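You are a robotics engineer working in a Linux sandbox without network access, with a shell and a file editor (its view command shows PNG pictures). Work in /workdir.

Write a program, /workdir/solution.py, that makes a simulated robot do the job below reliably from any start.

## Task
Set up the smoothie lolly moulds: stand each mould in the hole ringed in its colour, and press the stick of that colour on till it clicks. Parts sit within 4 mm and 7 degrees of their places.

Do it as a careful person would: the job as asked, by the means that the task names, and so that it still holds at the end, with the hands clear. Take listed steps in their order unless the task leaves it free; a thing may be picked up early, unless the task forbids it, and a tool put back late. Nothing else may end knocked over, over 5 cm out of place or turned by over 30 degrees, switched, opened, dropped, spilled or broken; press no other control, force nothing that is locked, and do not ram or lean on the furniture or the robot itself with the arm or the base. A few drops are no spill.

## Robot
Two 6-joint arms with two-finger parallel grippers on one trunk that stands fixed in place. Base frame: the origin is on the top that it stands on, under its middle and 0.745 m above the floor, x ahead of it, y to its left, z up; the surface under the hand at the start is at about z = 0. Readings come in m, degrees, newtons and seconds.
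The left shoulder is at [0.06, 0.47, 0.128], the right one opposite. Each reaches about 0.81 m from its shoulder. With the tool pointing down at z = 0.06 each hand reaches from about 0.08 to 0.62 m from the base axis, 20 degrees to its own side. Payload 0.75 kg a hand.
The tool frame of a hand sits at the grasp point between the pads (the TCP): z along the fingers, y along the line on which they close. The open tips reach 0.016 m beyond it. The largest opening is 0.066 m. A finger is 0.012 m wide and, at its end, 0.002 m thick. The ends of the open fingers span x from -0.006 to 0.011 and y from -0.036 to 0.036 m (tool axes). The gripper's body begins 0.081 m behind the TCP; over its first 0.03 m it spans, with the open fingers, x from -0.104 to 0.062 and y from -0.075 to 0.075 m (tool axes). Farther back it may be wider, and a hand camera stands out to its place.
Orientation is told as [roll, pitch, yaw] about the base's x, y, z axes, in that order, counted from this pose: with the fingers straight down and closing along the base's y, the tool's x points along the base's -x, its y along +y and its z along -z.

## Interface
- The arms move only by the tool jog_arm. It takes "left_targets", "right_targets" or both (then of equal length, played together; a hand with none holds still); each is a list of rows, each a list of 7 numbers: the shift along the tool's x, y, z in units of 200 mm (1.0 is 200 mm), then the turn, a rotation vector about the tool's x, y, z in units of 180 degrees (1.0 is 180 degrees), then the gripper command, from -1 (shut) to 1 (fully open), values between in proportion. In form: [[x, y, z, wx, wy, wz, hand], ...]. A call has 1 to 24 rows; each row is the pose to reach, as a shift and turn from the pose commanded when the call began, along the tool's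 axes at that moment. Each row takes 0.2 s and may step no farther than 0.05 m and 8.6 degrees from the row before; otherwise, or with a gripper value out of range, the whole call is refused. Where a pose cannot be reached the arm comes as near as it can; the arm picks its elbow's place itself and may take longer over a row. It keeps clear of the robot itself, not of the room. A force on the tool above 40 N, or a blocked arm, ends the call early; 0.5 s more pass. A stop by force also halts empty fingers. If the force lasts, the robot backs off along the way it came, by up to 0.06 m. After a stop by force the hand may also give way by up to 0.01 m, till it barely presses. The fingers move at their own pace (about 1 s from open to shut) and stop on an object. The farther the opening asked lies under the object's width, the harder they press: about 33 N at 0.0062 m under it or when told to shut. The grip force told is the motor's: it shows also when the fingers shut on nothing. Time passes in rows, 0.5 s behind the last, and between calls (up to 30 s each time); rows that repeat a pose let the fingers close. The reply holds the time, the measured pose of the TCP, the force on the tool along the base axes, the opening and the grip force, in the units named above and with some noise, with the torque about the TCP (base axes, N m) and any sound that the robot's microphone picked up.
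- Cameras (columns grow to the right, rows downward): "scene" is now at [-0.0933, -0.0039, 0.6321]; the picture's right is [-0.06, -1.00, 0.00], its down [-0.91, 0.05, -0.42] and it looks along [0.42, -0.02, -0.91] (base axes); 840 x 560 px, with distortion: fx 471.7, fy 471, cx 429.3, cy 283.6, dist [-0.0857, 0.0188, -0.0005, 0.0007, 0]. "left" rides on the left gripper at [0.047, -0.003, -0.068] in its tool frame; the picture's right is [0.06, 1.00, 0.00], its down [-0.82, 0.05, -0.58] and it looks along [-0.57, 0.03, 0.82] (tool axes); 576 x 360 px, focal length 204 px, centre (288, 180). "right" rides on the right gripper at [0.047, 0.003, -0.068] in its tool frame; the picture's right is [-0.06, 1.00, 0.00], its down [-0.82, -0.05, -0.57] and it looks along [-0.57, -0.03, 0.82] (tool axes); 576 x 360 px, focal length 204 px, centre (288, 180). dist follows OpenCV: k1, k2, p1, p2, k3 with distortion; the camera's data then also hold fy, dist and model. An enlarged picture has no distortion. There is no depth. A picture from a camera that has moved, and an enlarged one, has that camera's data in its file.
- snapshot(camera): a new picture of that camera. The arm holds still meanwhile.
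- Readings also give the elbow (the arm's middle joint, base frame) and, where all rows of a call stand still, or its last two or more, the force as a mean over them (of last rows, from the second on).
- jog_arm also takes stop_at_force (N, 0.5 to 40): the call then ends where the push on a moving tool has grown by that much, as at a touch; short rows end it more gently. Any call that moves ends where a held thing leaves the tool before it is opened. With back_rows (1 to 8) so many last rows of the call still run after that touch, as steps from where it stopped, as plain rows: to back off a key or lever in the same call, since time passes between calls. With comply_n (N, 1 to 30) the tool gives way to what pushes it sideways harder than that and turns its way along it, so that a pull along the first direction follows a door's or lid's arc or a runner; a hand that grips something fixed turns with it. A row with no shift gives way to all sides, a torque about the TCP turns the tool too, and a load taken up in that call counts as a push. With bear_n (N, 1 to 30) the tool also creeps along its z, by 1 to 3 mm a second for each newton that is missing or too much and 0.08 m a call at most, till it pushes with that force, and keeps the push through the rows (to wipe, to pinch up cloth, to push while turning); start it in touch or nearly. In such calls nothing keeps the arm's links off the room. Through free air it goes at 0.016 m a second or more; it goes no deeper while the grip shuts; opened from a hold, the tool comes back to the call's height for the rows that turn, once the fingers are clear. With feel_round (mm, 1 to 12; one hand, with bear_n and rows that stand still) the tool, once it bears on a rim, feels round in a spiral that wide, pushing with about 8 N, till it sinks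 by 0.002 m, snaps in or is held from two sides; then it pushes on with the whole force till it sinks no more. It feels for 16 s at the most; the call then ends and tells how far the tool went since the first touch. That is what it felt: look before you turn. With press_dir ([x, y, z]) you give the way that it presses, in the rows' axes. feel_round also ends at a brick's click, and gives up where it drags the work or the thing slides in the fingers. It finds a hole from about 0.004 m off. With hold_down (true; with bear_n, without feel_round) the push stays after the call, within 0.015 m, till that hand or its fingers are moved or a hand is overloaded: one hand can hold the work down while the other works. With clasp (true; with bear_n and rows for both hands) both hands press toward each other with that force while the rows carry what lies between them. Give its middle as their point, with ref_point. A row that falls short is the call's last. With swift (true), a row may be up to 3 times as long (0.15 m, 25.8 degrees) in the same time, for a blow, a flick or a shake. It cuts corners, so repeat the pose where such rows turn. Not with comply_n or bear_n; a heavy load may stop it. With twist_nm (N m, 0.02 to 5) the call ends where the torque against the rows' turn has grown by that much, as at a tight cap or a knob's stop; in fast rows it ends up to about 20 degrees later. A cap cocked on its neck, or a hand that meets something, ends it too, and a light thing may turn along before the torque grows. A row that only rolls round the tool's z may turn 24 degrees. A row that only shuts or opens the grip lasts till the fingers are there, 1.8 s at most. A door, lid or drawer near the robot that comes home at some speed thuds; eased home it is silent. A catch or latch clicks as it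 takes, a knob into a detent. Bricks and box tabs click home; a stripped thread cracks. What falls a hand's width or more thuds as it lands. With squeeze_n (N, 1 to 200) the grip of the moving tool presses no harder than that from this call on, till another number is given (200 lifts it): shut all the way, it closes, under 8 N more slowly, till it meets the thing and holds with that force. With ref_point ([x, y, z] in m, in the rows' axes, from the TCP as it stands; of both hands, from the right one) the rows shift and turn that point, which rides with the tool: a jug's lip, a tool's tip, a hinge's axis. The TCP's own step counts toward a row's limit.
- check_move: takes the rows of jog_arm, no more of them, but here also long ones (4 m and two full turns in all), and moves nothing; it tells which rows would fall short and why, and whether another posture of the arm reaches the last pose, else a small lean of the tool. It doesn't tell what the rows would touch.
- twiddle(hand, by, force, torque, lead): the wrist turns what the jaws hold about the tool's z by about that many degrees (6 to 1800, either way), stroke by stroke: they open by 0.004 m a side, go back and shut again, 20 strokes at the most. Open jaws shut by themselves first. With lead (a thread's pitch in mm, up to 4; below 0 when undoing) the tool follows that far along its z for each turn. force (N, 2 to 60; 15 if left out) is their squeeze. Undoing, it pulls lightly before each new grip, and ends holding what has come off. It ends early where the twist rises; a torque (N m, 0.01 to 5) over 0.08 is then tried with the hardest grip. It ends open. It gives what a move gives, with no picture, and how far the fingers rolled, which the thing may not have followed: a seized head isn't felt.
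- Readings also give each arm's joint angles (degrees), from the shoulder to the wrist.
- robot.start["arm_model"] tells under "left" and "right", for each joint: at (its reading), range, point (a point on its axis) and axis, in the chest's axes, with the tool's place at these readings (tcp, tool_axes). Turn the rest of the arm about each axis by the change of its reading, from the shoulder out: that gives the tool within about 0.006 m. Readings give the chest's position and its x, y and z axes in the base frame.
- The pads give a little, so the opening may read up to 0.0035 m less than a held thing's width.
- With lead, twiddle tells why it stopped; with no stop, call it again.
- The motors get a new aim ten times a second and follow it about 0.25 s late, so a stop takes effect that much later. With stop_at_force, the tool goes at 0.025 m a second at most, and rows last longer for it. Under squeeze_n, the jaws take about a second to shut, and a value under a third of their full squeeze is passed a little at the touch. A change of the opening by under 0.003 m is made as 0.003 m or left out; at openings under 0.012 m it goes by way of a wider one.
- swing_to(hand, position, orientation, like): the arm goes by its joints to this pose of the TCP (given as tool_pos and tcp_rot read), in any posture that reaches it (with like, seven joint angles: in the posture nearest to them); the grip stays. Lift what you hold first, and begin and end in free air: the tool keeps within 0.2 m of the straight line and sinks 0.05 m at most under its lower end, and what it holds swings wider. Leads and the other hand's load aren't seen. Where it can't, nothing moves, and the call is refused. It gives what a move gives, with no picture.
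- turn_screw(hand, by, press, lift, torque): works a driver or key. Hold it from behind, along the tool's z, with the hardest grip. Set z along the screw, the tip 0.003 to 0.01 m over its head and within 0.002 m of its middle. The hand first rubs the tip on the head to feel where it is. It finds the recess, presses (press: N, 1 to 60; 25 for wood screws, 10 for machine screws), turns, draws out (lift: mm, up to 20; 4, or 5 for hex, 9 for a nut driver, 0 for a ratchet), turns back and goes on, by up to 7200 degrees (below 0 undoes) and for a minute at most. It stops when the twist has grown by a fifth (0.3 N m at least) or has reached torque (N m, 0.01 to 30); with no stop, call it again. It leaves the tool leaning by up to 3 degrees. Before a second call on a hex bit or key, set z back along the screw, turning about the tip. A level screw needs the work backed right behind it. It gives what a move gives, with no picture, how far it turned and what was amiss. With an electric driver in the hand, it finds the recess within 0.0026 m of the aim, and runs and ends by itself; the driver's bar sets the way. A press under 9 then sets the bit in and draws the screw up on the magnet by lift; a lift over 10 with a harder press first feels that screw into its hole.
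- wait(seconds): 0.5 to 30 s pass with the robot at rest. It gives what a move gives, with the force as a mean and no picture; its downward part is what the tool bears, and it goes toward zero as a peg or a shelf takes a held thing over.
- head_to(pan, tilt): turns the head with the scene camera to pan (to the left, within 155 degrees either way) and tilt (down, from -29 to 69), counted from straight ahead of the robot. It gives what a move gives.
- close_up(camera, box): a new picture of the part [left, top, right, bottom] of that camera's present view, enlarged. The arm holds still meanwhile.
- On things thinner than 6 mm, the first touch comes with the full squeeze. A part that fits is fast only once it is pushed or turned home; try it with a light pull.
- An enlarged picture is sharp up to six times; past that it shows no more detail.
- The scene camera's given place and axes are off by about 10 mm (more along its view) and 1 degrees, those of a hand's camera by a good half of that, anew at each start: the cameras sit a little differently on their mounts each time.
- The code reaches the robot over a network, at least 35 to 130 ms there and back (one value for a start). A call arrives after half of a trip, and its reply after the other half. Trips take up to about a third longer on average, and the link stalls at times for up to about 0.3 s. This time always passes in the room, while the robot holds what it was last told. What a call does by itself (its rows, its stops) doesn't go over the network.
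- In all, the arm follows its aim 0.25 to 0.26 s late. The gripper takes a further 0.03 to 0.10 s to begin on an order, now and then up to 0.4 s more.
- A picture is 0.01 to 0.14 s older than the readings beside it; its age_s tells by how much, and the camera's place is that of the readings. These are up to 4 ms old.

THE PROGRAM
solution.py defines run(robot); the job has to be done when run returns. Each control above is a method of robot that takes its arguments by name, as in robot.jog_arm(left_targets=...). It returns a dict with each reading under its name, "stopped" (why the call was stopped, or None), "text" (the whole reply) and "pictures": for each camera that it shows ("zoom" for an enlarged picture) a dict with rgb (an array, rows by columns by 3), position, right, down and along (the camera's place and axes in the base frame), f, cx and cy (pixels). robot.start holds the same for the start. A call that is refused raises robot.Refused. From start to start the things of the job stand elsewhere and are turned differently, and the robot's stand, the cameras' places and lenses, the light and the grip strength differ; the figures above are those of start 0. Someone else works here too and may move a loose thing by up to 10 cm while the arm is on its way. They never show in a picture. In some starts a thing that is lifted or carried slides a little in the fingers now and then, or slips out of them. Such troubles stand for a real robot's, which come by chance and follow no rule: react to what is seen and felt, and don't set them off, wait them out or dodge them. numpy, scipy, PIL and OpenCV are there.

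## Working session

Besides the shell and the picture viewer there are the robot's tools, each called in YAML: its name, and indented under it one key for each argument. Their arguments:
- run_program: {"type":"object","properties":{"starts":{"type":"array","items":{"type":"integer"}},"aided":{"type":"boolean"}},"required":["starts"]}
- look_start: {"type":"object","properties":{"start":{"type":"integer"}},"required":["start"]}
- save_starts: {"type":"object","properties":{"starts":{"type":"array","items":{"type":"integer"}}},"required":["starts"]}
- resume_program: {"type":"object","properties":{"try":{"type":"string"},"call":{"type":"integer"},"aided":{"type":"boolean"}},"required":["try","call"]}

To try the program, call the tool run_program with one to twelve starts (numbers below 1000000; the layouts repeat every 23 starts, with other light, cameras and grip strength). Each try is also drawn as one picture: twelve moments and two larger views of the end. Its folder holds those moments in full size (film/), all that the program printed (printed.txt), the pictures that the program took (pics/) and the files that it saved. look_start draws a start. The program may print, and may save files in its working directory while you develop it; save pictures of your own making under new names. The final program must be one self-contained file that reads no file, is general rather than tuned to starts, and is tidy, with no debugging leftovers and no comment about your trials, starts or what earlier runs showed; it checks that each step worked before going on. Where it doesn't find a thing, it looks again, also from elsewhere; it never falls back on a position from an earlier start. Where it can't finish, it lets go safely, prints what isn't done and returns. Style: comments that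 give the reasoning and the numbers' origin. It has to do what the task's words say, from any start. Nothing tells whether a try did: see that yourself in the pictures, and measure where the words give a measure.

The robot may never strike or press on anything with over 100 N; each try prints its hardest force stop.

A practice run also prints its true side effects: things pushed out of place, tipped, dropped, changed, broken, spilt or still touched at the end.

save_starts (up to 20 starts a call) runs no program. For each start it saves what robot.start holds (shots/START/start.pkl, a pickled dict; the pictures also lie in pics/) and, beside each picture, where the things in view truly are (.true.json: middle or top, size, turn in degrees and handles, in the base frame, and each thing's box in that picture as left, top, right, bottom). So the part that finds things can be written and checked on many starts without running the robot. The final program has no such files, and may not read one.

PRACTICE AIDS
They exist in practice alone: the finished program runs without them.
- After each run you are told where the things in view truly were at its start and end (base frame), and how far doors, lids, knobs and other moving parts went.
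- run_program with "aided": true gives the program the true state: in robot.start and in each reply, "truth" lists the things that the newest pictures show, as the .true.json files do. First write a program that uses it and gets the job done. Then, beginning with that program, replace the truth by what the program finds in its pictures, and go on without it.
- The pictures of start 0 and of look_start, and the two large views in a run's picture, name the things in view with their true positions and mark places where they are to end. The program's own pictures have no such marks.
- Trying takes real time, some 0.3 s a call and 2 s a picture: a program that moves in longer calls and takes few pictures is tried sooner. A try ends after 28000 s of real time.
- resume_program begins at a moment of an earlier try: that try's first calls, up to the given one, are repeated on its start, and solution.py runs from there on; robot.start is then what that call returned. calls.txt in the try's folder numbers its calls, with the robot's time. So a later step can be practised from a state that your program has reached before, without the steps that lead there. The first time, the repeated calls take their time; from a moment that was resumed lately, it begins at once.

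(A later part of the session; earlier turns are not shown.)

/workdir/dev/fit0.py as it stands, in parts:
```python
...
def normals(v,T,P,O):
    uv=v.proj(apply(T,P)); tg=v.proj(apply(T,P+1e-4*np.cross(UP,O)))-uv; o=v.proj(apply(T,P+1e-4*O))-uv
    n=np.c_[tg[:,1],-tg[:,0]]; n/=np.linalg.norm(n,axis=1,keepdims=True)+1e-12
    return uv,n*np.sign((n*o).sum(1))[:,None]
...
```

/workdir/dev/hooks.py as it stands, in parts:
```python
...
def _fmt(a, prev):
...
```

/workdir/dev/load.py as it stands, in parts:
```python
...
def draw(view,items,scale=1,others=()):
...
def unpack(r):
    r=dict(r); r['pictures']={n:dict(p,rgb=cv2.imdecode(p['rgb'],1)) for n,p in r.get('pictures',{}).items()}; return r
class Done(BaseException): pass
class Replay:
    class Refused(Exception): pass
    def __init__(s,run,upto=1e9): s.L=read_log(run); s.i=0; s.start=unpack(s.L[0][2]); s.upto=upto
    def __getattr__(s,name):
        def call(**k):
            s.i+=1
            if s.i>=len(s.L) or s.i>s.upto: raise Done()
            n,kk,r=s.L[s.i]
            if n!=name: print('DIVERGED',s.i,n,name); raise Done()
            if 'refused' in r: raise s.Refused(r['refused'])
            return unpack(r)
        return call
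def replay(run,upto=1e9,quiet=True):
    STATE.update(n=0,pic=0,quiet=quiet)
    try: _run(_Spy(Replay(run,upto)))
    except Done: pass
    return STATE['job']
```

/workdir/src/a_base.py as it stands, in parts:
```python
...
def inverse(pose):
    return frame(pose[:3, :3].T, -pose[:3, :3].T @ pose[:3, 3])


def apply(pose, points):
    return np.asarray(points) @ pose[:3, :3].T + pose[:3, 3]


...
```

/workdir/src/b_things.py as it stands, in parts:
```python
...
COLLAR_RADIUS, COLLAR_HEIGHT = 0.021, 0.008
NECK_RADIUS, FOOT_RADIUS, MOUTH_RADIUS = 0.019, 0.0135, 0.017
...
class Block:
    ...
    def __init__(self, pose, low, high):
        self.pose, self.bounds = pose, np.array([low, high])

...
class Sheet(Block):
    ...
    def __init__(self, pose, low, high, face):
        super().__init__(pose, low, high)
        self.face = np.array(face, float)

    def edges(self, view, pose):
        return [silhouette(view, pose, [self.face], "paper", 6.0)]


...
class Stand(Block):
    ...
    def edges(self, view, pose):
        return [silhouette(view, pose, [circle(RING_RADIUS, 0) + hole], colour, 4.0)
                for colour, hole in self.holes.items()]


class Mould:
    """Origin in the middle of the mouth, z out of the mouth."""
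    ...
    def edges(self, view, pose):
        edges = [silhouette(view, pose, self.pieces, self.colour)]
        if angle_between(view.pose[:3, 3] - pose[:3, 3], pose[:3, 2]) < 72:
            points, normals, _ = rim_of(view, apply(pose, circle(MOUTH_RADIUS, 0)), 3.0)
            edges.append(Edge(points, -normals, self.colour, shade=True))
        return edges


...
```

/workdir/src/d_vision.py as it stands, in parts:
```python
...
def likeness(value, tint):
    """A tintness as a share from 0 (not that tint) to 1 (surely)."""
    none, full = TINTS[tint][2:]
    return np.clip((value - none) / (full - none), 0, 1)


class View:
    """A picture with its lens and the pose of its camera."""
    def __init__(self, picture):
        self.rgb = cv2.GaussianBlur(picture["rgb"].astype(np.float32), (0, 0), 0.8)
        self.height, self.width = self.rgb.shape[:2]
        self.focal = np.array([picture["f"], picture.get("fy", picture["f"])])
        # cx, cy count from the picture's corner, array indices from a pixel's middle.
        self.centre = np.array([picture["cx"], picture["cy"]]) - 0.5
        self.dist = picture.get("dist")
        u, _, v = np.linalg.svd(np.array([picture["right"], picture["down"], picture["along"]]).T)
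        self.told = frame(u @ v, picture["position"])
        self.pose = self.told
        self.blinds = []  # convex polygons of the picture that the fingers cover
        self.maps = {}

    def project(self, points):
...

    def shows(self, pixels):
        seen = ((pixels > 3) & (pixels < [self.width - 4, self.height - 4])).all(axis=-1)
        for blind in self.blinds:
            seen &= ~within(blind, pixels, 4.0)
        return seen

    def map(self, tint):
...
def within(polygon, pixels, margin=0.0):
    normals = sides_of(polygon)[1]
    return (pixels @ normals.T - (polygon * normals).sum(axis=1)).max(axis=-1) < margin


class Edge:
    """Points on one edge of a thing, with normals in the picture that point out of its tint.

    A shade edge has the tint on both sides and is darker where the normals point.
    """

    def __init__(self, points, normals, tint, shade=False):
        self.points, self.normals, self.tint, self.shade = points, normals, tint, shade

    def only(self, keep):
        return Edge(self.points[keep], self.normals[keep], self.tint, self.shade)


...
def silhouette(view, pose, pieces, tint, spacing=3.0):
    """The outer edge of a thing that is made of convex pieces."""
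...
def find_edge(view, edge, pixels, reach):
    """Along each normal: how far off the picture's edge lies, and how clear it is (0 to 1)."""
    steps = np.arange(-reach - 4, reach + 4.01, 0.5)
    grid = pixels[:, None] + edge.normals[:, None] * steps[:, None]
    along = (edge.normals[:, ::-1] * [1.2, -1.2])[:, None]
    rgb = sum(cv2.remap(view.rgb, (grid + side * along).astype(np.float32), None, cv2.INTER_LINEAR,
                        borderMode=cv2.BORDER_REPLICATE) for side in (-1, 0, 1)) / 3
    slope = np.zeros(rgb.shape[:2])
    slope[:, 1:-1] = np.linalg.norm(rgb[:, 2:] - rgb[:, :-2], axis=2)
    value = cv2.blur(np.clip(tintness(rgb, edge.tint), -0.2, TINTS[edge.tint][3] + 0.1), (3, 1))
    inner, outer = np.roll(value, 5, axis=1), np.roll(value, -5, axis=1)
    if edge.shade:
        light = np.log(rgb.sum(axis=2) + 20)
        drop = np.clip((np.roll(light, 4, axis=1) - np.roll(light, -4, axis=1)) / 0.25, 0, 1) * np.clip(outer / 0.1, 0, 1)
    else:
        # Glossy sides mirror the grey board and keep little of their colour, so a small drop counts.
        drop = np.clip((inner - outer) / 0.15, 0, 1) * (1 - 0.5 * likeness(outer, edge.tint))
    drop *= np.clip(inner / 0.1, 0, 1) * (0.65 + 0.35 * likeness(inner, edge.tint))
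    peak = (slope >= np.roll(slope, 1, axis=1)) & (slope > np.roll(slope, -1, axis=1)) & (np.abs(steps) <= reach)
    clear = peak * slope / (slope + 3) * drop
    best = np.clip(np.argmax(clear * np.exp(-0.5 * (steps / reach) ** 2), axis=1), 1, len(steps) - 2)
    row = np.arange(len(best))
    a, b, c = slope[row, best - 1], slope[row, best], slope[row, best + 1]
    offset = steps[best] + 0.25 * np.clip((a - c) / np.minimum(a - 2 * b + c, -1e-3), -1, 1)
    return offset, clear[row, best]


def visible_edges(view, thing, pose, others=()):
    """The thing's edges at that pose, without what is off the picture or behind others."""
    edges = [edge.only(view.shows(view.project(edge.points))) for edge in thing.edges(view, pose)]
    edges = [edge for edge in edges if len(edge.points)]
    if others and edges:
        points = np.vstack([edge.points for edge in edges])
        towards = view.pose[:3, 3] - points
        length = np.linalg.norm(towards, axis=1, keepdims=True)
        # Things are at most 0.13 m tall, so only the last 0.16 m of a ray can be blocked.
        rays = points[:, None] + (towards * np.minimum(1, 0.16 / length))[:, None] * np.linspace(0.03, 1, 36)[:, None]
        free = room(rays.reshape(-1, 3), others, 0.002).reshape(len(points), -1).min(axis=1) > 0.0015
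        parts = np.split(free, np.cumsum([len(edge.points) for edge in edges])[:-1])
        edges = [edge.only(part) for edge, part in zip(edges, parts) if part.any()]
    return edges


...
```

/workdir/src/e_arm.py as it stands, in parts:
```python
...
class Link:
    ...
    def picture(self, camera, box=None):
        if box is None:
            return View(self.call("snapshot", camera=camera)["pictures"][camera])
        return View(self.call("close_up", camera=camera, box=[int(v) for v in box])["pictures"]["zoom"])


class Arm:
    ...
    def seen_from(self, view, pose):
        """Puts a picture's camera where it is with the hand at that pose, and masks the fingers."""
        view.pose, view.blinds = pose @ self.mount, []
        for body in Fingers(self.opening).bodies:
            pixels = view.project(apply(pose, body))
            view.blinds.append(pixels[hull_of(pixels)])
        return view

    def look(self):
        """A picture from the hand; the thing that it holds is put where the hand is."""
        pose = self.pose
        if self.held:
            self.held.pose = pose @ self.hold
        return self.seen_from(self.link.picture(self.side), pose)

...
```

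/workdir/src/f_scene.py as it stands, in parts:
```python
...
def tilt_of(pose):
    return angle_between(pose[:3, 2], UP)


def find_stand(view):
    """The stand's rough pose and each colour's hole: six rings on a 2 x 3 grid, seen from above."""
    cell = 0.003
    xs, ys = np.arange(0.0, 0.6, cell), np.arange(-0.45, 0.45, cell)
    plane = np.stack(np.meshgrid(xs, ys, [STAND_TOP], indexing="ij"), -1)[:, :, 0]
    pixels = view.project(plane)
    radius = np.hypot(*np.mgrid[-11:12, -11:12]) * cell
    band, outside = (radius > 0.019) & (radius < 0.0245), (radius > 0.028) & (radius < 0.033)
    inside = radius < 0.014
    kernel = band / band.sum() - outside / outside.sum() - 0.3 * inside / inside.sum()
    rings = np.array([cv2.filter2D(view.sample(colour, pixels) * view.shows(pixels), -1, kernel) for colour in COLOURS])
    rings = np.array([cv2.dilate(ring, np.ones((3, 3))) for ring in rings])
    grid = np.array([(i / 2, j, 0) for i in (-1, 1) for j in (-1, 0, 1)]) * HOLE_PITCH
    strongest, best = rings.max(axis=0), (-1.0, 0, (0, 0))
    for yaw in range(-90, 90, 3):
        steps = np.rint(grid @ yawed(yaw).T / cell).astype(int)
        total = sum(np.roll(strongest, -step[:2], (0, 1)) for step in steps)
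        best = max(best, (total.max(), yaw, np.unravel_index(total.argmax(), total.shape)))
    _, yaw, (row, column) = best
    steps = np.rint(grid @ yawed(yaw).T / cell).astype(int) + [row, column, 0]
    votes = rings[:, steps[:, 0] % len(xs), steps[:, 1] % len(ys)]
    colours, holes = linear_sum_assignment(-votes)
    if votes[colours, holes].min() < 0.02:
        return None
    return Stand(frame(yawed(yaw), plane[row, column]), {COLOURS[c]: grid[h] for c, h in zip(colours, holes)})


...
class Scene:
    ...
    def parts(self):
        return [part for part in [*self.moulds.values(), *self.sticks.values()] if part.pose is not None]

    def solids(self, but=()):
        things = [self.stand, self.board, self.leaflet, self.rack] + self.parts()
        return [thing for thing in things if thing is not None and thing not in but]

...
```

```bash
cd /workdir && cut -c1-200 runs/010_start0/dbg.txt | sed -n '9,200p' | grep -v sight | head -80; ls runs/010_start0/pics | tail -5
```

```text
[46 p23] carry purple-mould left 0.2312 [295.7 348.   80.9] h-30/l12.0
[48 p24] spot purple-mould q0.81 n127 d[-0.2  1.4  1.1] tilt0.7 TRUE-err[-0.1  0.9  1.4] t0
[50 p25] spot purple-mould q0.71 n136 d[-0.3 -0.2  0.2] tilt0.4 TRUE-err[-0.8  1.   1.7] t0
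[51 p25] at grasp [-0.1 -0.5 -1.1]
[52 p25] gripped 0.0366 18.2
[54 p26] hold purple-mould q0.60 n98 d[ 2.9 -1.5 -3.5] tilt3.7 TRUE-err[ 4.3 -2.3 -1.3] t0 [-1.6  0.  -2.1] h-28/l-7.0
[56 p27] hold purple-mould q0.55 n89 d[-0.6  1.5  1.8] tilt3.2 TRUE-err[ 1.  -1.8 -2.2] t5 [-0.3 -0.1 -4. ] h-28/l-9.4
[56 p27] goal stand q1.00 n123 d[ 0.3  0.4 -0.3] tilt0.1
[61 p27] over goal [-0.1  0.8 -1.5]
[63 p28] hold purple-mould q0.80 n105 d[-0.   0.2  0.2] tilt0.5 TRUE-err[ 0.6 -2.  -0.6] t1 [-0.1 -0.  -4.3] h-28/l-8.9
[63 p28] goal stand q1.00 n143 d[0.3 0.4 0.2] tilt0.1
[66 p28] set down [-0.3 -0.4  0.8]
[69 p29] spot purple-mould q0.92 n131 d[-0.2 -0.8 -0.1] tilt0.3 TRUE-err[0.3 1.  0.4] t0
[72 p29] carry blue-mould left 0.0001133 [205.6 234.3  92.6] h-60/l0.0
[74 p30] spot blue-mould q0.91 n128 d[0.2 0.8 0.1] tilt0.7 TRUE-err[0.2 0.1 0.7] t0
[76 p31] spot blue-mould q0.87 n151 d[-0.4 -0.1  0.6] tilt0.4 TRUE-err[-0.2  0.2  1.3] t0
[77 p31] at grasp [ 0.3  1.  -0.3]
[78 p31] gripped 0.0369 17.9
[80 p32] hold blue-mould q0.75 n120 d[ 0.  -0.8 -1.3] tilt1.9 TRUE-err[ 0.9 -2.   0.2] t0 [ 2.5 -0.  -4.9] h-62/l2.4
[82 p33] hold blue-mould q0.75 n121 d[-0.4  0.7  1.5] tilt3.2 TRUE-err[-0.1  0.8  0.1] t2 [ 3.4 -0.  -6.4] h-62/l0.1
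[82 p33] goal stand q1.00 n171 d[0.4 0.6 0.1] tilt0.1
[85 p33] over goal [ 0.2  0.5 -1.6]
[87 p34] hold blue-mould q0.81 n110 d[ 0.4 -0.7 -1.3] tilt2.0 TRUE-err[ 0.4 -1.8 -1.3] t0 [ 2.6 -0.1 -5.1] h-62/l2.4
[87 p34] goal stand q1.00 n190 d[0.1 0.3 0.2] tilt0.1
[92 p34] set down [-0.1  0.2 -0.2]
[95 p35] spot blue-mould q0.85 n123 d[-0.7  0.6 -1.1] tilt0.5 TRUE-err[ 0.2 -0.   0.4] t0
[95 p35] carry green-mould left 0.0001681 [409.4 276.9  80.3] h-30/l0.0
[97 p36] spot green-mould q0.90 n124 d[0.1 1.4 0.8] tilt0.6 TRUE-err[-0.   1.1  1.1] t0
[99 p37] spot green-mould q0.85 n151 d[-0.   0.1  0.4] tilt0.5 TRUE-err[-0.2  1.2  1.5] t0
[101 p37] at grasp [-0.2 -0.2  0.6]
[102 p37] gripped 0.0372 18.7
[104 p38] hold green-mould q0.70 n112 d[ 0.6 -0.1 -1.6] tilt1.3 TRUE-err[ 0.4 -0.5 -0.6] t0 [ 2.  -0.1 -5.3] h-31/l1.7
[106 p39] hold green-mould q0.66 n107 d[-0.2  0.8  1.3] tilt2.6 TRUE-err[-0.4  0.9  1. ] t2 [ 2.8  0.1 -6.6] h-31/l-1.0
[106 p39] goal stand q1.00 n133 d[-0.1  0.4  0.2] tilt0.0
[110 p39] over goal [ 0.1  0.7 -0.2]
[112 p40] hold green-mould q0.62 n85 d[ 0.  -0.  -0.1] tilt0.3 TRUE-err[0.2 0.8 0.9] t1 [ 2.8  0.1 -6.6] h-31/l-0.8
[112 p40] goal stand q0.99 n146 d[-0.1  0.5  0.1] tilt0.1
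[119 p40] set down [-0.5  0.6  0.7]
[122 p41] spot green-mould q0.93 n134 d[-0.4  0.5  0.4] tilt0.3 TRUE-err[-0.1  0.7  0.9] t0
[138 p48] calibrated right [0.7 0.4 0.4 0.5 0.4 0.3 0.5] [-0.9 -0.7 -0.6  3.3 -2.3 -2.1 -0.   0.6 -0.1 -6.  -0.9 -0.7  0.   0.2 -0.   0.6  0.3 -0.2] [-9.5  6.   3. ]
[138 p48] carry yellow-mould right 0.2332 [346. -17.  93.] h60/l12.0
[140 p49] spot yellow-mould q0.99 n157 d[ 0.2 -0.1  0.9] tilt0.7 TRUE-err[-0.3 -0.5  1.3] t0
[142 p50] spot yellow-mould q0.93 n175 d[-0.  -0.2 -0.2] tilt0.9 TRUE-err[ 0.1 -0.8  1.1] t0
[146 p50] at grasp [-1.1  0.   0.8]
[147 p50] gripped 0.0369 18
[149 p51] hold yellow-mould q0.95 n161 d[ 0.3  0.6 -0.6] tilt0.9 TRUE-err[-0.1  0.6  0.7] t1 [ 0.8 -0.2 -7.9] h61/l-11.4
[152 p52] hold yellow-mould q0.89 n151 d[-0.1 -0.1 -0. ] tilt0.2 TRUE-err[ 0.  -0.6  0.4] t0 [ 0.7 -0.1 -7.9] h61/l-11.5
[152 p52] goal stand q1.00 n105 d[ 0.4 -0.4  0. ] tilt0.1
[154 p52] over goal [-0.5  0.   0.5]
[156 p53] hold yellow-mould q0.88 n119 d[-0.5  0.7 -1. ] tilt2.0 TRUE-err[-1.2  0.2 -0.5] t1 [ 0.1 -0.3 -6.7] h62/l-9.9
[156 p53] goal stand q1.00 n97 d[ 0.1 -0.3  0.4] tilt0.1
[161 p53] set down [ 0.   0.6 -0.1]
[164 p54] spot yellow-mould q0.21 n35 d[ 5.2 -7.4 -1.8] tilt0.2 TRUE-err[ 4.2 -7.2 -0.3] t1
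[164 p54] Traceback (most recent call last):
  File "solution.py", line 1628, in run
    try: _run(_Spy(robot))
         ~~~~^^^^^^^^^^^^^
  File "solution.py", line 1571, in run
    Job(robot).work()
    ~~~~~~~~~~~~~~~^^
  File "solution.py", line 1565, in work
    self.put(goal, grasp)
    ~~~~~~~~^^^^^^^^^^^^^
  File "solution.py", line 1525, in put
    self.spot(arm.look(), part)
    ~~~~~~~~~^^^^^^^^^^^^^^^^^^
  File "solution.py", line 1437, in spot
    raise Setback(f"the {part.colour} {part.kind} is not where it was")
<run_path>.Setback: the yellow mould is not where it was

[164 p54] END cpu 25.61 clock 226.3
180_right.png
184_right.json
184_right.png
193_right.json
193_right.png
```

```bash
cd /workdir && cat > dev/show.py <<'E'
# show.py run call [scale]: replay up to a call, draw the scene's model on the newest picture
from load import *
run,upto=int(sys.argv[1]),int(sys.argv[2]); scale=float(sys.argv[3]) if len(sys.argv)>3 else 2
views=[]; _v=View.__init__
def vi(s,p): _v(s,p); views.append(s)
View.__init__=vi
try: j=replay(run,upto)
except Setback as e: print('setback',e); j=STATE['job']
v=views[-1]; sc=j.scene
im=draw(v,[(p,p.pose) for p in sc.parts()]+[(sc.stand,sc.stand.pose)],scale,sc.solids((sc.board,)))
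cv2.imwrite('/tmp/show.png',im)
E
python3 dev/show.py 10 164
```

```text
setback the yellow mould is not where it was
```

View /tmp/show.png

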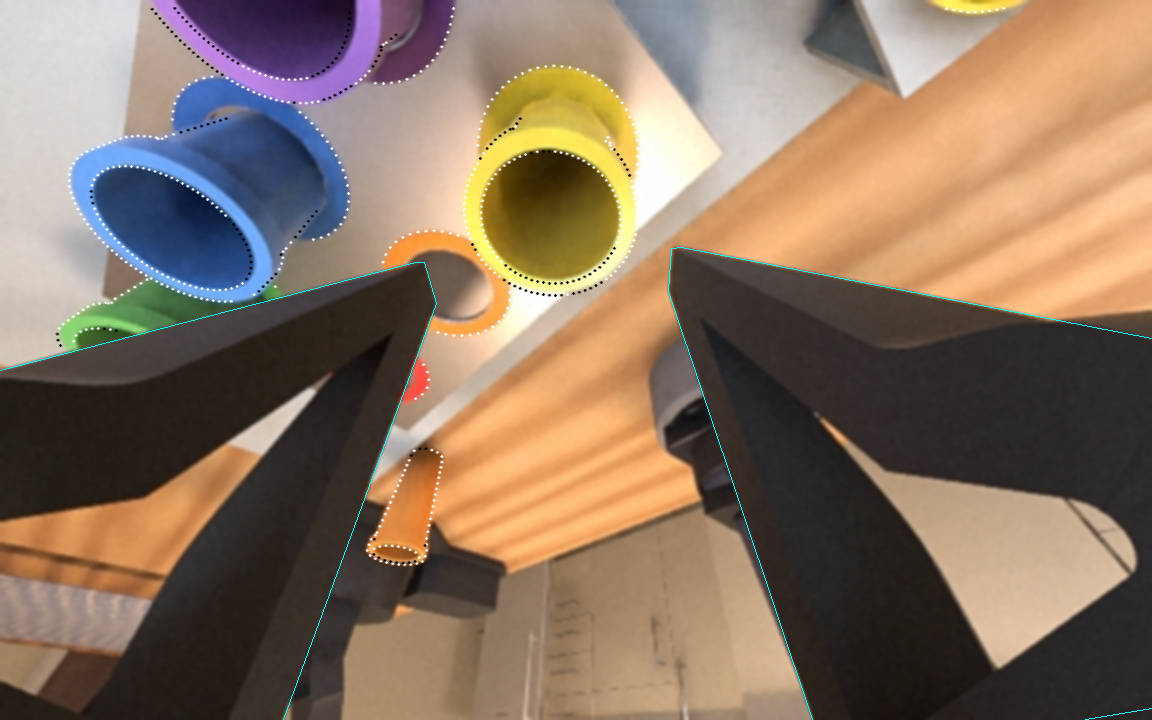

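```bash
cd /workdir && python3 dev/show.py 10 55 1.6 && cp /tmp/show.png /tmp/a.png && python3 dev/show.py 10 83 1.6 && cp /tmp/show.png /tmp/b.png && python3 -c "
import cv2,numpy as np
cv2.imwrite('/tmp/show.png',np.vstack([cv2.imread('/tmp/a.png'),cv2.imread('/tmp/b.png')]))"
```

```text
(no output)
```

View /tmp/show.png

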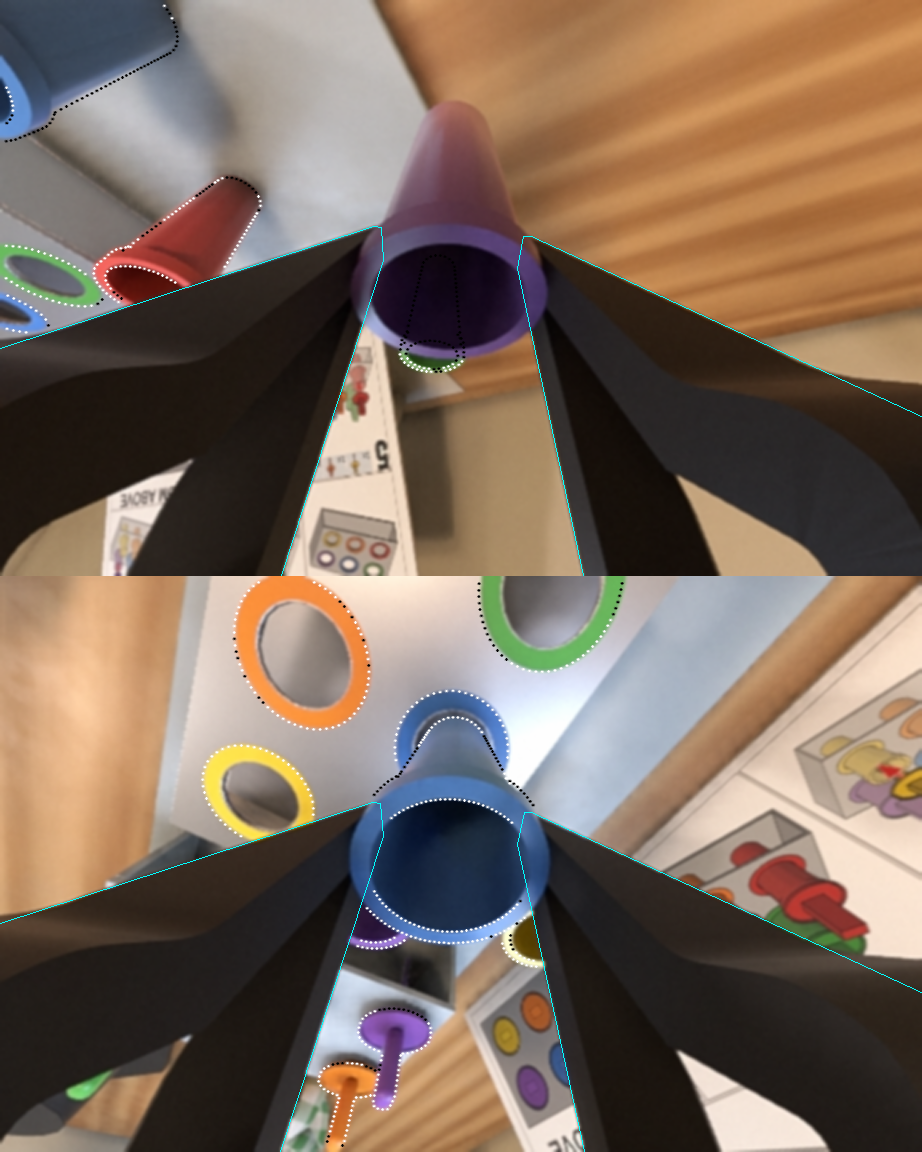

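```bash
cd /workdir && cat > dev/shape.py <<'E'
import load
from load import *
import copy
data=[]; _fit=load.fit
def spy(views,thing,prior,spread,others=(),**k):
    f=_fit(views,thing,prior,spread,others,**k)
    if getattr(thing,'kind','')=='mould' and views[0].width==576 and f.quality>.5:
        data.append((copy.copy(views[0]),thing.colour,f.pose,spread,[copy.copy(o) for o in others]))
    return f
load.fit=spy
try: replay(10)
except Setback: pass
print(len(data))
# residual profile: signed offset (mm) of the picture's edge, by height along the mould's axis
rows=[]
for v,c,pose,sp,o in data:
    m=Mould(c,pose)
    for e in visible_edges(v,m,pose,o):
        px=v.project(e.points); off,w=find_edge(v,e,px,5); loc=apply(inverse(pose),e.points)
        d=(e.points-v.pose[:3,3])@v.pose[:3,2]
        for l,of,ww,dd in zip(loc,off,w,d):
            if ww>.15: rows.append((e.shade,l[2]*1000,np.hypot(*l[:2])*1000,of*dd/v.focal[0]*1000))
rows=np.array(rows)
for sh,lo,hi,r0,r1 in [(1,-1,1,0,30),(0,-.5,1,0,30),(0,-7.5,-.5,20,30),(0,-8.5,-7.5,20,30),(0,-20,-8,0,20),(0,-35,-20,0,20),(0,-50,-35,0,20),(0,-65,-50,0,20),(0,-80,-65,0,20),(0,-85.5,-80,0,20),(0,-90,-85.5,0,20)]:
    k=(rows[:,0]==sh)&(rows[:,1]>lo)&(rows[:,1]<=hi)&(rows[:,2]>r0)&(rows[:,2]<r1)
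    print(sh,lo,hi,k.sum(),np.percentile(rows[k,3],[20,50,80]) if k.any() else '')
E
python3 dev/shape.py; ls shots/2/pics runs/003_start2/pics | head -30
```

```text
30
1 -1 1 1898 [-0.   0.   0.1]
0 -0.5 1 1178 [-0.   0.1  0.2]
0 -7.5 -0.5 40 [-0.   0.1  0.3]
0 -8.5 -7.5 360 [-1.  -0.3  0. ]
0 -20 -8 1 [-0.2 -0.2 -0.2]
0 -35 -20 74 [-0.4 -0.   0.5]
0 -50 -35 92 [-0.5 -0.1  0.9]
0 -65 -50 78 [-0.4  0.1  1.2]
0 -80 -65 57 [-2.2  0.1  0.4]
0 -85.5 -80 20 [-0.2  0.2  0.7]
0 -90 -85.5 109 [-0.1  0.1  0.4]
runs/003_start2/pics:
000_left.json
000_left.png
000_right.json
000_right.png
000_scene.json
000_scene.png
001_zoom.json
001_zoom.png
002_zoom.json
002_zoom.png
003_zoom.json
003_zoom.png
004_zoom.json
004_zoom.png
007_scene.json
007_scene.png
008_zoom.json
008_zoom.png
010_left.json
010_left.png
011_zoom.json
011_zoom.png
015_left.json
015_left.png
016_zoom.json
016_zoom.png
021_right.json
021_right.png
022_zoom.json
```

```bash
cd /workdir && cat >> dev/shape.py <<'E'
def score(**k):
    old={n:getattr(load,n) for n in k}
    for n,v in k.items(): setattr(load,n,v)
    q=[]; 
    for v,c,pose,sp,o in data:
        f=_fit([v],Mould(c,pose),pose,sp,o,reach=0.003); q.append((f.quality,f.count,tilt_of(f.pose)))
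    for n,v in old.items(): setattr(load,n,v)
    return np.round(np.mean(q,axis=0),3).tolist()
for h in (.003,.004,.005,.006,.007,.008): print('h',h,score(COLLAR_HEIGHT=h))
for r in (.018,.0185,.019,.0195,.02): print('neck',r,score(COLLAR_HEIGHT=.005,NECK_RADIUS=r))
for r in (.0125,.013,.0135,.014,.0145): print('foot',r,score(COLLAR_HEIGHT=.005,FOOT_RADIUS=r))
E
python3 dev/shape.py | tail -16
```

```text
h 0.003 [0.746, 115.967, 2.216]
h 0.004 [0.74, 115.333, 2.239]
h 0.005 [0.747, 116.4, 2.233]
h 0.006 [0.746, 116.3, 2.24]
h 0.007 [0.754, 117.4, 2.247]
h 0.008 [0.749, 116.767, 2.216]
neck 0.018 [0.739, 115.1, 2.192]
neck 0.0185 [0.744, 116.0, 2.203]
neck 0.019 [0.747, 116.4, 2.233]
neck 0.0195 [0.747, 116.5, 2.258]
neck 0.02 [0.736, 116.433, 2.21]
foot 0.0125 [0.739, 114.867, 2.336]
foot 0.013 [0.743, 115.8, 2.272]
foot 0.0135 [0.747, 116.4, 2.233]
foot 0.014 [0.748, 116.7, 2.161]
foot 0.0145 [0.749, 117.133, 2.136]
```

```bash
cd /workdir && cat > dev/shape2.py <<'E'
exec(open('/workdir/dev/shape.py').read().split('# residual')[0])
ims=[]
for i in (2,3,4,8,9,10,15,16):
    v,c,pose,sp,o=data[i]; m=Mould(c,pose)
    im=draw(v,[(m,pose)],3,o); ims.append(im[130:730,620:1080])
cv2.imwrite('/tmp/show.png',np.vstack([np.hstack(ims[:4]),np.hstack(ims[4:])]))
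E
cd dev && python3 shape2.py
```

```text
30
```

View /tmp/show.png

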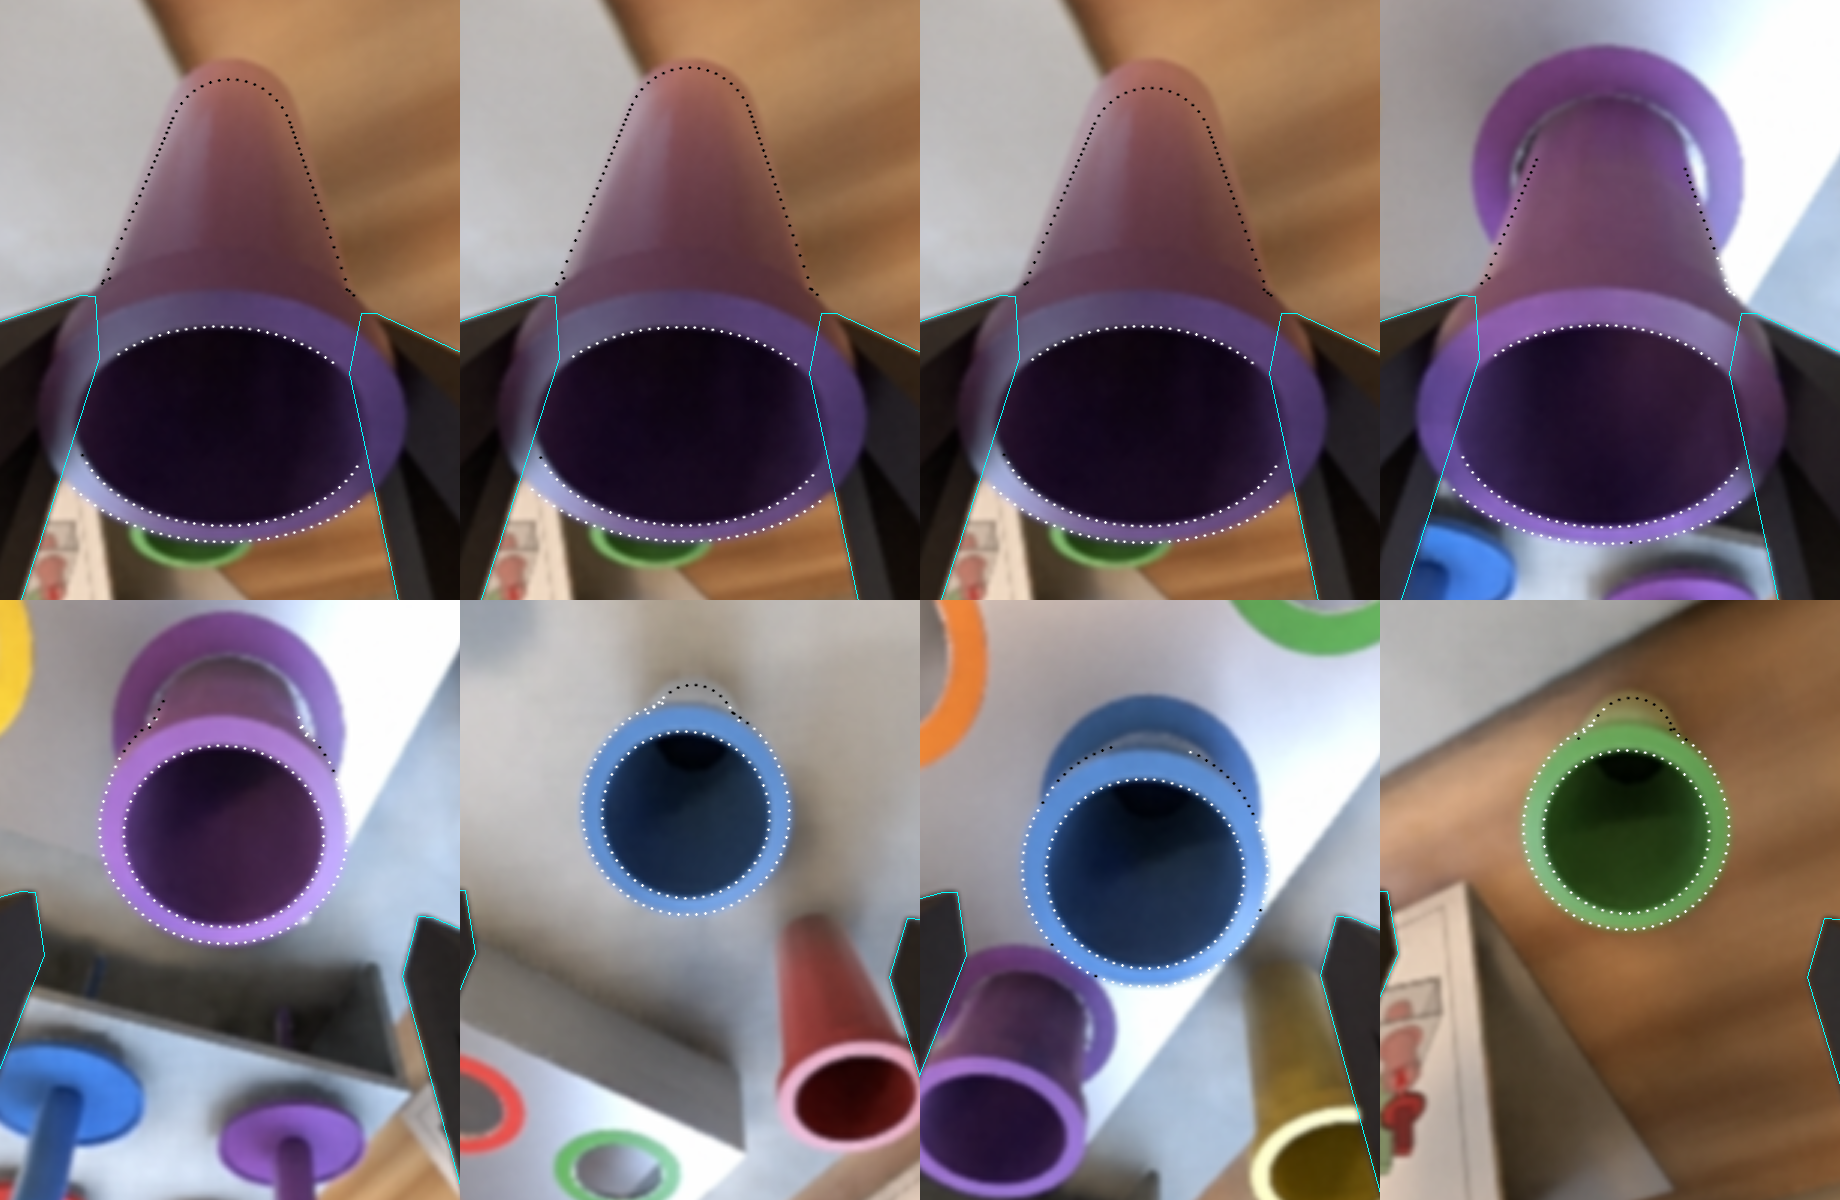

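```bash
cd /workdir && cat > dev/ed.py <<'E'
def sub(f,a,b):
    f='/workdir/src/'+f; s=open(f).read(); assert s.count(a)==1,(f,s.count(a),a); open(f,'w').write(s.replace(a,b))
E
cd dev && python3 - <<'E'
from ed import sub
sub('d_vision.py','''        self.blinds = []  # convex polygons of the picture that the fingers cover
''','''        self.blinds = []  # convex polygons of the picture that the fingers cover
        self.gap = None  # the tool's pose, and half the room between the fingers
''')
sub('d_vision.py','''    def shows(self, pixels):
        seen = ((pixels > 3) & (pixels < [self.width - 4, self.height - 4])).all(axis=-1)
        for blind in self.blinds:
            seen &= ~within(blind, pixels, 4.0)
        return seen
''','''    def shows(self, points):
        """Which points are in the picture and not behind the fingers. Nothing between them is."""
        pixels = self.project(points)
        seen = ((pixels > 3) & (pixels < [self.width - 4, self.height - 4])).all(axis=-1)
        for blind in self.blinds:
            tool, half = self.gap
            seen &= ~within(blind, pixels, 4.0) | (np.abs((points - tool[:3, 3]) @ tool[:3, 1]) < half - 0.002)
        return seen
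''')
sub('d_vision.py','view.shows(view.project(edge.points))','view.shows(edge.points)')
sub('f_scene.py','view.shows(pixels)','view.shows(plane)')
sub('e_arm.py','view.pose, view.blinds = pose @ self.mount, []','view.pose, view.blinds, view.gap = pose @ self.mount, [], (pose, self.opening / 2)')
sub('d_vision.py','''    drop *= np.clip(inner / 0.1, 0, 1) * (0.65 + 0.35 * likeness(inner, edge.tint))
''','''    drop *= np.clip(inner / 0.1, 0, 1) * (0.65 + 0.35 * likeness(inner, edge.tint))
    if edge.glossy:
        drop = np.maximum(drop, 0.2)
''')
sub('d_vision.py','''    def __init__(self, points, normals, tint, shade=False):
        self.points, self.normals, self.tint, self.shade = points, normals, tint, shade

    def only(self, keep):
        return Edge(self.points[keep], self.normals[keep], self.tint, self.shade)''','''    def __init__(self, points, normals, tint, shade=False, glossy=False):
        self.points, self.normals, self.tint, self.shade, self.glossy = points, normals, tint, shade, glossy

    def only(self, keep):
        return Edge(self.points[keep], self.normals[keep], self.tint, self.shade, self.glossy)''')
sub('d_vision.py','''    A shade edge has the tint on both sides and is darker where the normals point.
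''','''    A shade edge has the tint on both sides and is darker where the normals point.
    A glossy one may mirror what is beside it and lose its tint, so any step there counts a little.
''')
sub('b_things.py','''        edges = [silhouette(view, pose, self.pieces, self.colour)]
''','''        edges = [silhouette(view, pose, self.pieces, self.colour)]
        edges[0].glossy = True
''')
E
cat > shape3.py <<'E'
import load
from load import *
import copy
data=[]; _fit=load.fit
def spy(views,thing,prior,spread,others=(),**k):
    f=_fit(views,thing,prior,spread,others,**k)
    if getattr(thing,'kind','')=='mould' and views[0].width==576 and STATE['job'].arms[0].held or STATE['job'].arms[1].held:
      if getattr(thing,'kind','')=='mould':
        data.append((copy.copy(views[0]),thing.colour,f.pose)); print(STATE['n'],thing.colour,load._fmt(f,thing))
    return f
load.fit=spy
try: replay(10)
except Setback as e: print(e)
ims=[]
for v,c,pose in data[:8]:
    ims.append(draw(v,[(Mould(c,pose),pose)],2)[90:490,410:720])
while len(ims)<8: ims.append(ims[0]*0)
cv2.imwrite('/tmp/show.png',np.vstack([np.hstack(ims[:4]),np.hstack(ims[4:])]))
E
python3 shape3.py
```

```text
54 purple q0.61 n111 d[ 1.5 -0.9 -2. ] tilt1.4 TRUE-err[ 1.3 -0.7  0.2] t0
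54 purple q0.61 n111 d[ 1.2 -0.7 -1.7] tilt0.9 TRUE-err[ 0.6 -0.5  0.5] t0
54 purple q0.61 n111 d[ 1.8 -1.  -2.3] tilt1.9 TRUE-err[ 2.  -0.9 -0.1] t0
54 purple q0.15 n22 d[6.2 0.2 1.9] tilt22.2 TRUE-err[-9.5  8.1  7.2] t0
54 purple q0.62 n111 d[ 1.9 -1.1 -2.5] tilt2.3 TRUE-err[ 2.3 -1.2 -0.3] t0
56 purple q0.56 n102 d[-0.2  0.5  0.7] tilt3.3 TRUE-err[ 1.1 -1.7 -2.1] t5
56 purple q0.39 n78 d[-1.   4.1  4.7] tilt7.9 TRUE-err[-0.8  5.2  2.3] t5
56 purple q0.56 n103 d[-0.1  0.3  0.4] tilt2.8 TRUE-err[ 1.4 -2.2 -2.4] t5
56 purple q0.16 n32 d[-1.1 -0.6  4.1] tilt18.4 TRUE-err[-3.3  7.7  3.4] t5
56 purple q0.32 n56 d[ 2.2 -4.2 -5.4] tilt5.4 TRUE-err[  5.5 -12.4  -8. ] t5
63 purple q0.81 n122 d[-0.1  0.4  0.4] tilt0.7 TRUE-err[ 0.7 -2.1 -0.7] t1
DIVERGED 69 snapshot jog_arm
```

```bash
cd /workdir/dev && python3 - <<'E'
s=open('load.py').read()
a=s.index("    def __getattr__(s,name):\n        def call(**k):\n            s.i+=1"); b=s.index("def replay(")
s=s[:a]+'''    def __getattr__(s,name):
        def call(**k):
            pic=('snapshot','close_up')
            if s.i+1>=len(s.L) or s.i+1>s.upto: raise Done()
            if s.L[s.i+1][0]!=name:
                if name in pic:
                    while s.i+1<len(s.L) and s.L[s.i+1][0] not in pic:
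                        s.i+=1
                        if 'left_tool_pos' in s.L[s.i][2]: STATE['job'].link.reading=unpack(s.L[s.i][2])
                    if s.i+1>=len(s.L) or s.L[s.i+1][0]!=name: print('DIVERGED',s.i,name); raise Done()
                else:
                    STATE['n']=s.i
                    return dict(text='ok') if name=='check_move' else dict(STATE['job'].link.reading,pictures={},stopped=None)
            s.i+=1; STATE['n']=s.i; n,kk,r=s.L[s.i]
            if 'refused' in r: raise s.Refused(r['refused'])
            return unpack(r)
        return call
'''+s[b:]
open('load.py','w').write(s)
from ed import sub
sub('e_arm.py','''        pose = self.pose
        if self.held:
            self.held.pose = pose @ self.hold
        return self.seen_from(self.link.picture(self.side), pose)''','''        view = self.seen_from(self.link.picture(self.side), self.pose)
        if self.held:
            self.held.pose = self.pose @ self.hold
        return view''')
E
python3 shape3.py
```

```text
54 purple q0.61 n111 d[ 1.5 -0.9 -2. ] tilt1.4 TRUE-err[ 1.3 -0.7  0.2] t0
54 purple q0.61 n111 d[ 1.2 -0.7 -1.7] tilt0.9 TRUE-err[ 0.6 -0.5  0.5] t0
54 purple q0.61 n111 d[ 1.8 -1.  -2.3] tilt1.9 TRUE-err[ 2.  -0.9 -0.1] t0
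54 purple q0.15 n22 d[6.2 0.2 1.9] tilt22.2 TRUE-err[-9.5  8.1  7.2] t0
54 purple q0.62 n111 d[ 1.9 -1.1 -2.5] tilt2.3 TRUE-err[ 2.3 -1.2 -0.3] t0
56 purple q0.56 n102 d[-0.2  0.5  0.7] tilt3.3 TRUE-err[ 1.1 -1.7 -2.1] t5
56 purple q0.39 n78 d[-1.   4.1  4.7] tilt7.9 TRUE-err[-0.8  5.2  2.3] t5
56 purple q0.56 n103 d[-0.1  0.3  0.4] tilt2.8 TRUE-err[ 1.4 -2.2 -2.4] t5
56 purple q0.16 n32 d[-1.1 -0.6  4.1] tilt18.4 TRUE-err[-3.3  7.7  3.4] t5
56 purple q0.32 n56 d[ 2.2 -4.2 -5.4] tilt5.4 TRUE-err[  5.5 -12.4  -8. ] t5
63 purple q0.81 n122 d[-0.1  0.4  0.4] tilt0.7 TRUE-err[ 0.7 -2.1 -0.7] t1
the left arm fell short of its aim
```

View /tmp/show.png

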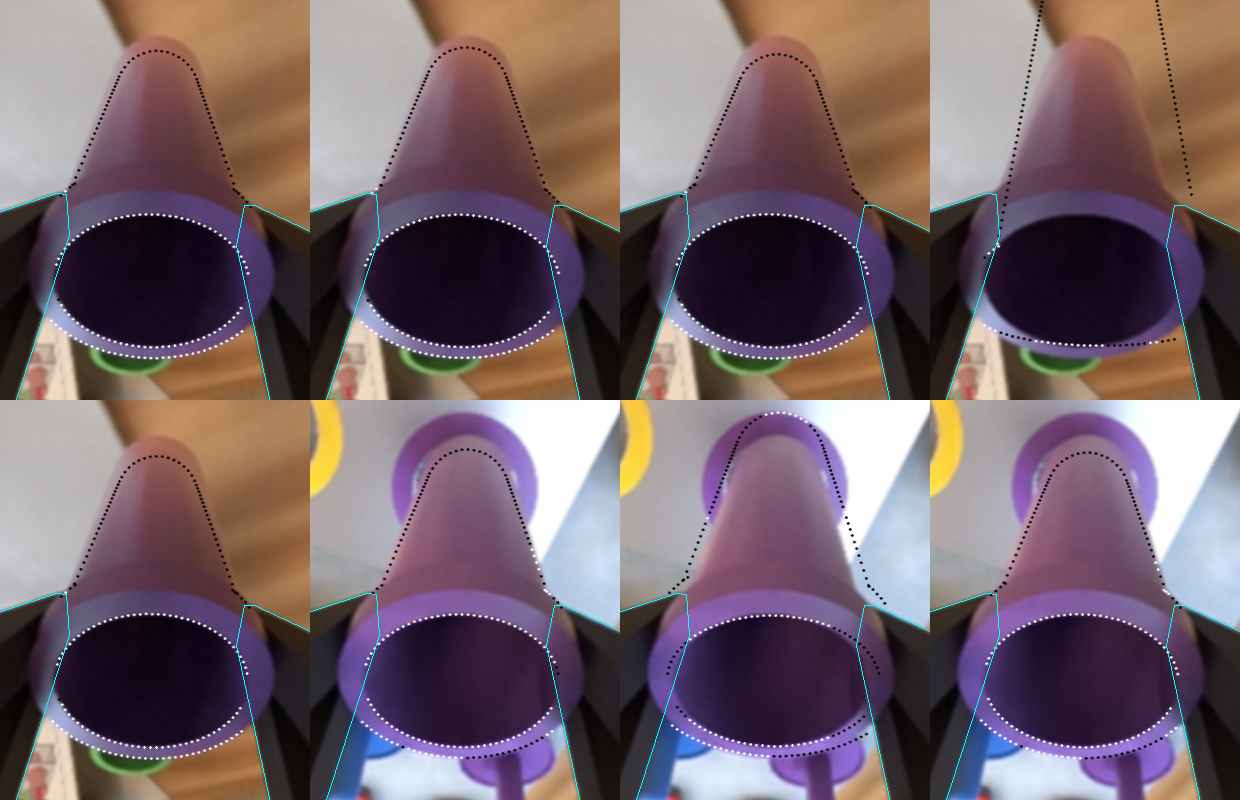

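```bash
cd /workdir/dev && cat > shape4.py <<'E'
import load
from load import *
import copy
# every hand picture of run 10 with every mould's TRUE pose is not known, so: mouth from the fit, tilt zero for resting ones
data=[]; _fit=load.fit
def spy(views,thing,prior,spread,others=(),**k):
    f=_fit(views,thing,prior,spread,others,**k)
    if views[0].width==576 and not any(a.held for a in STATE['job'].arms) and isinstance(thing,Stand) and f.quality>.8 and spread[0]==6 and k.get('reach')==0.004:
        v=copy.copy(views[0]); v.pose=thing.pose@inverse(f.pose)@v.pose
        data.append((v,[copy.copy(o) for o in STATE['job'].scene.solids()]))
    return f
load.fit=spy
try: replay(10,46)
except Setback as e: print(e)
ims=[]
for v,sol in data:
    for m in sol:
        if getattr(m,'kind','')=='mould':
            px=v.project(apply(m.pose,np.vstack(m.pieces)))
            if (px>8).all() and (px<[568,300]).all() and np.ptp(px,axis=0).max()>60:
                o=[s for s in sol if s is not m and not isinstance(s,Sheet)]
                f=_fit([v],m,m.pose,(.3,1,.004,.001),o); c=np.rint(px.mean(0)).astype(int)
                im=cv2.copyMakeBorder(draw(v,[(m,f.pose)],4,o),300,300,300,300,cv2.BORDER_CONSTANT)
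                ims.append(im[c[1]*4+300-220:c[1]*4+300+220,c[0]*4+300-220:c[0]*4+300+220])
print(len(ims))
while len(ims)<6: ims.append(ims[0]*0)
cv2.imwrite('/tmp/show.png',np.vstack([np.hstack(ims[:3]),np.hstack(ims[3:6])]))
E
python3 shape4.py; python3 - <<'E'
import json
for s in (2,10,16):
  for t in json.load(open(f'/workdir/shots/{s}/pics/000_scene.true.json'))['things']:
    if t.get('tilt',0)>10 and 'mould' in t['name']: print(t)
E
```

```text
12
{'name': 'purple lolly mould', 'centre': [0.273, 0.389, 0.018], 'size': [0.042, 0.042, 0.086], 'yaw': 168.0, 'tilt': 85, 'foot_top_z': [-0.016, 0.051], 'box': [218, 207, 273, 241]}
{'name': 'blue lolly mould', 'centre': [0.101, 0.139, 0.018], 'size': [0.042, 0.042, 0.086], 'yaw': -88.0, 'tilt': 85, 'foot_top_z': [-0.016, 0.051], 'box': [300, 304, 335, 372]}
{'name': 'orange lolly mould', 'centre': [0.181, 0.391, 0.018], 'size': [0.042, 0.042, 0.086], 'yaw': -8.0, 'tilt': 85, 'foot_top_z': [-0.016, 0.051], 'box': [218, 255, 278, 293]}
{'name': 'blue lolly mould', 'centre': [0.062, 0.194, 0.018], 'size': [0.042, 0.042, 0.086], 'yaw': 91.0, 'tilt': 85, 'foot_top_z': [-0.012, 0.047], 'box': [314, 345, 358, 410]}
```

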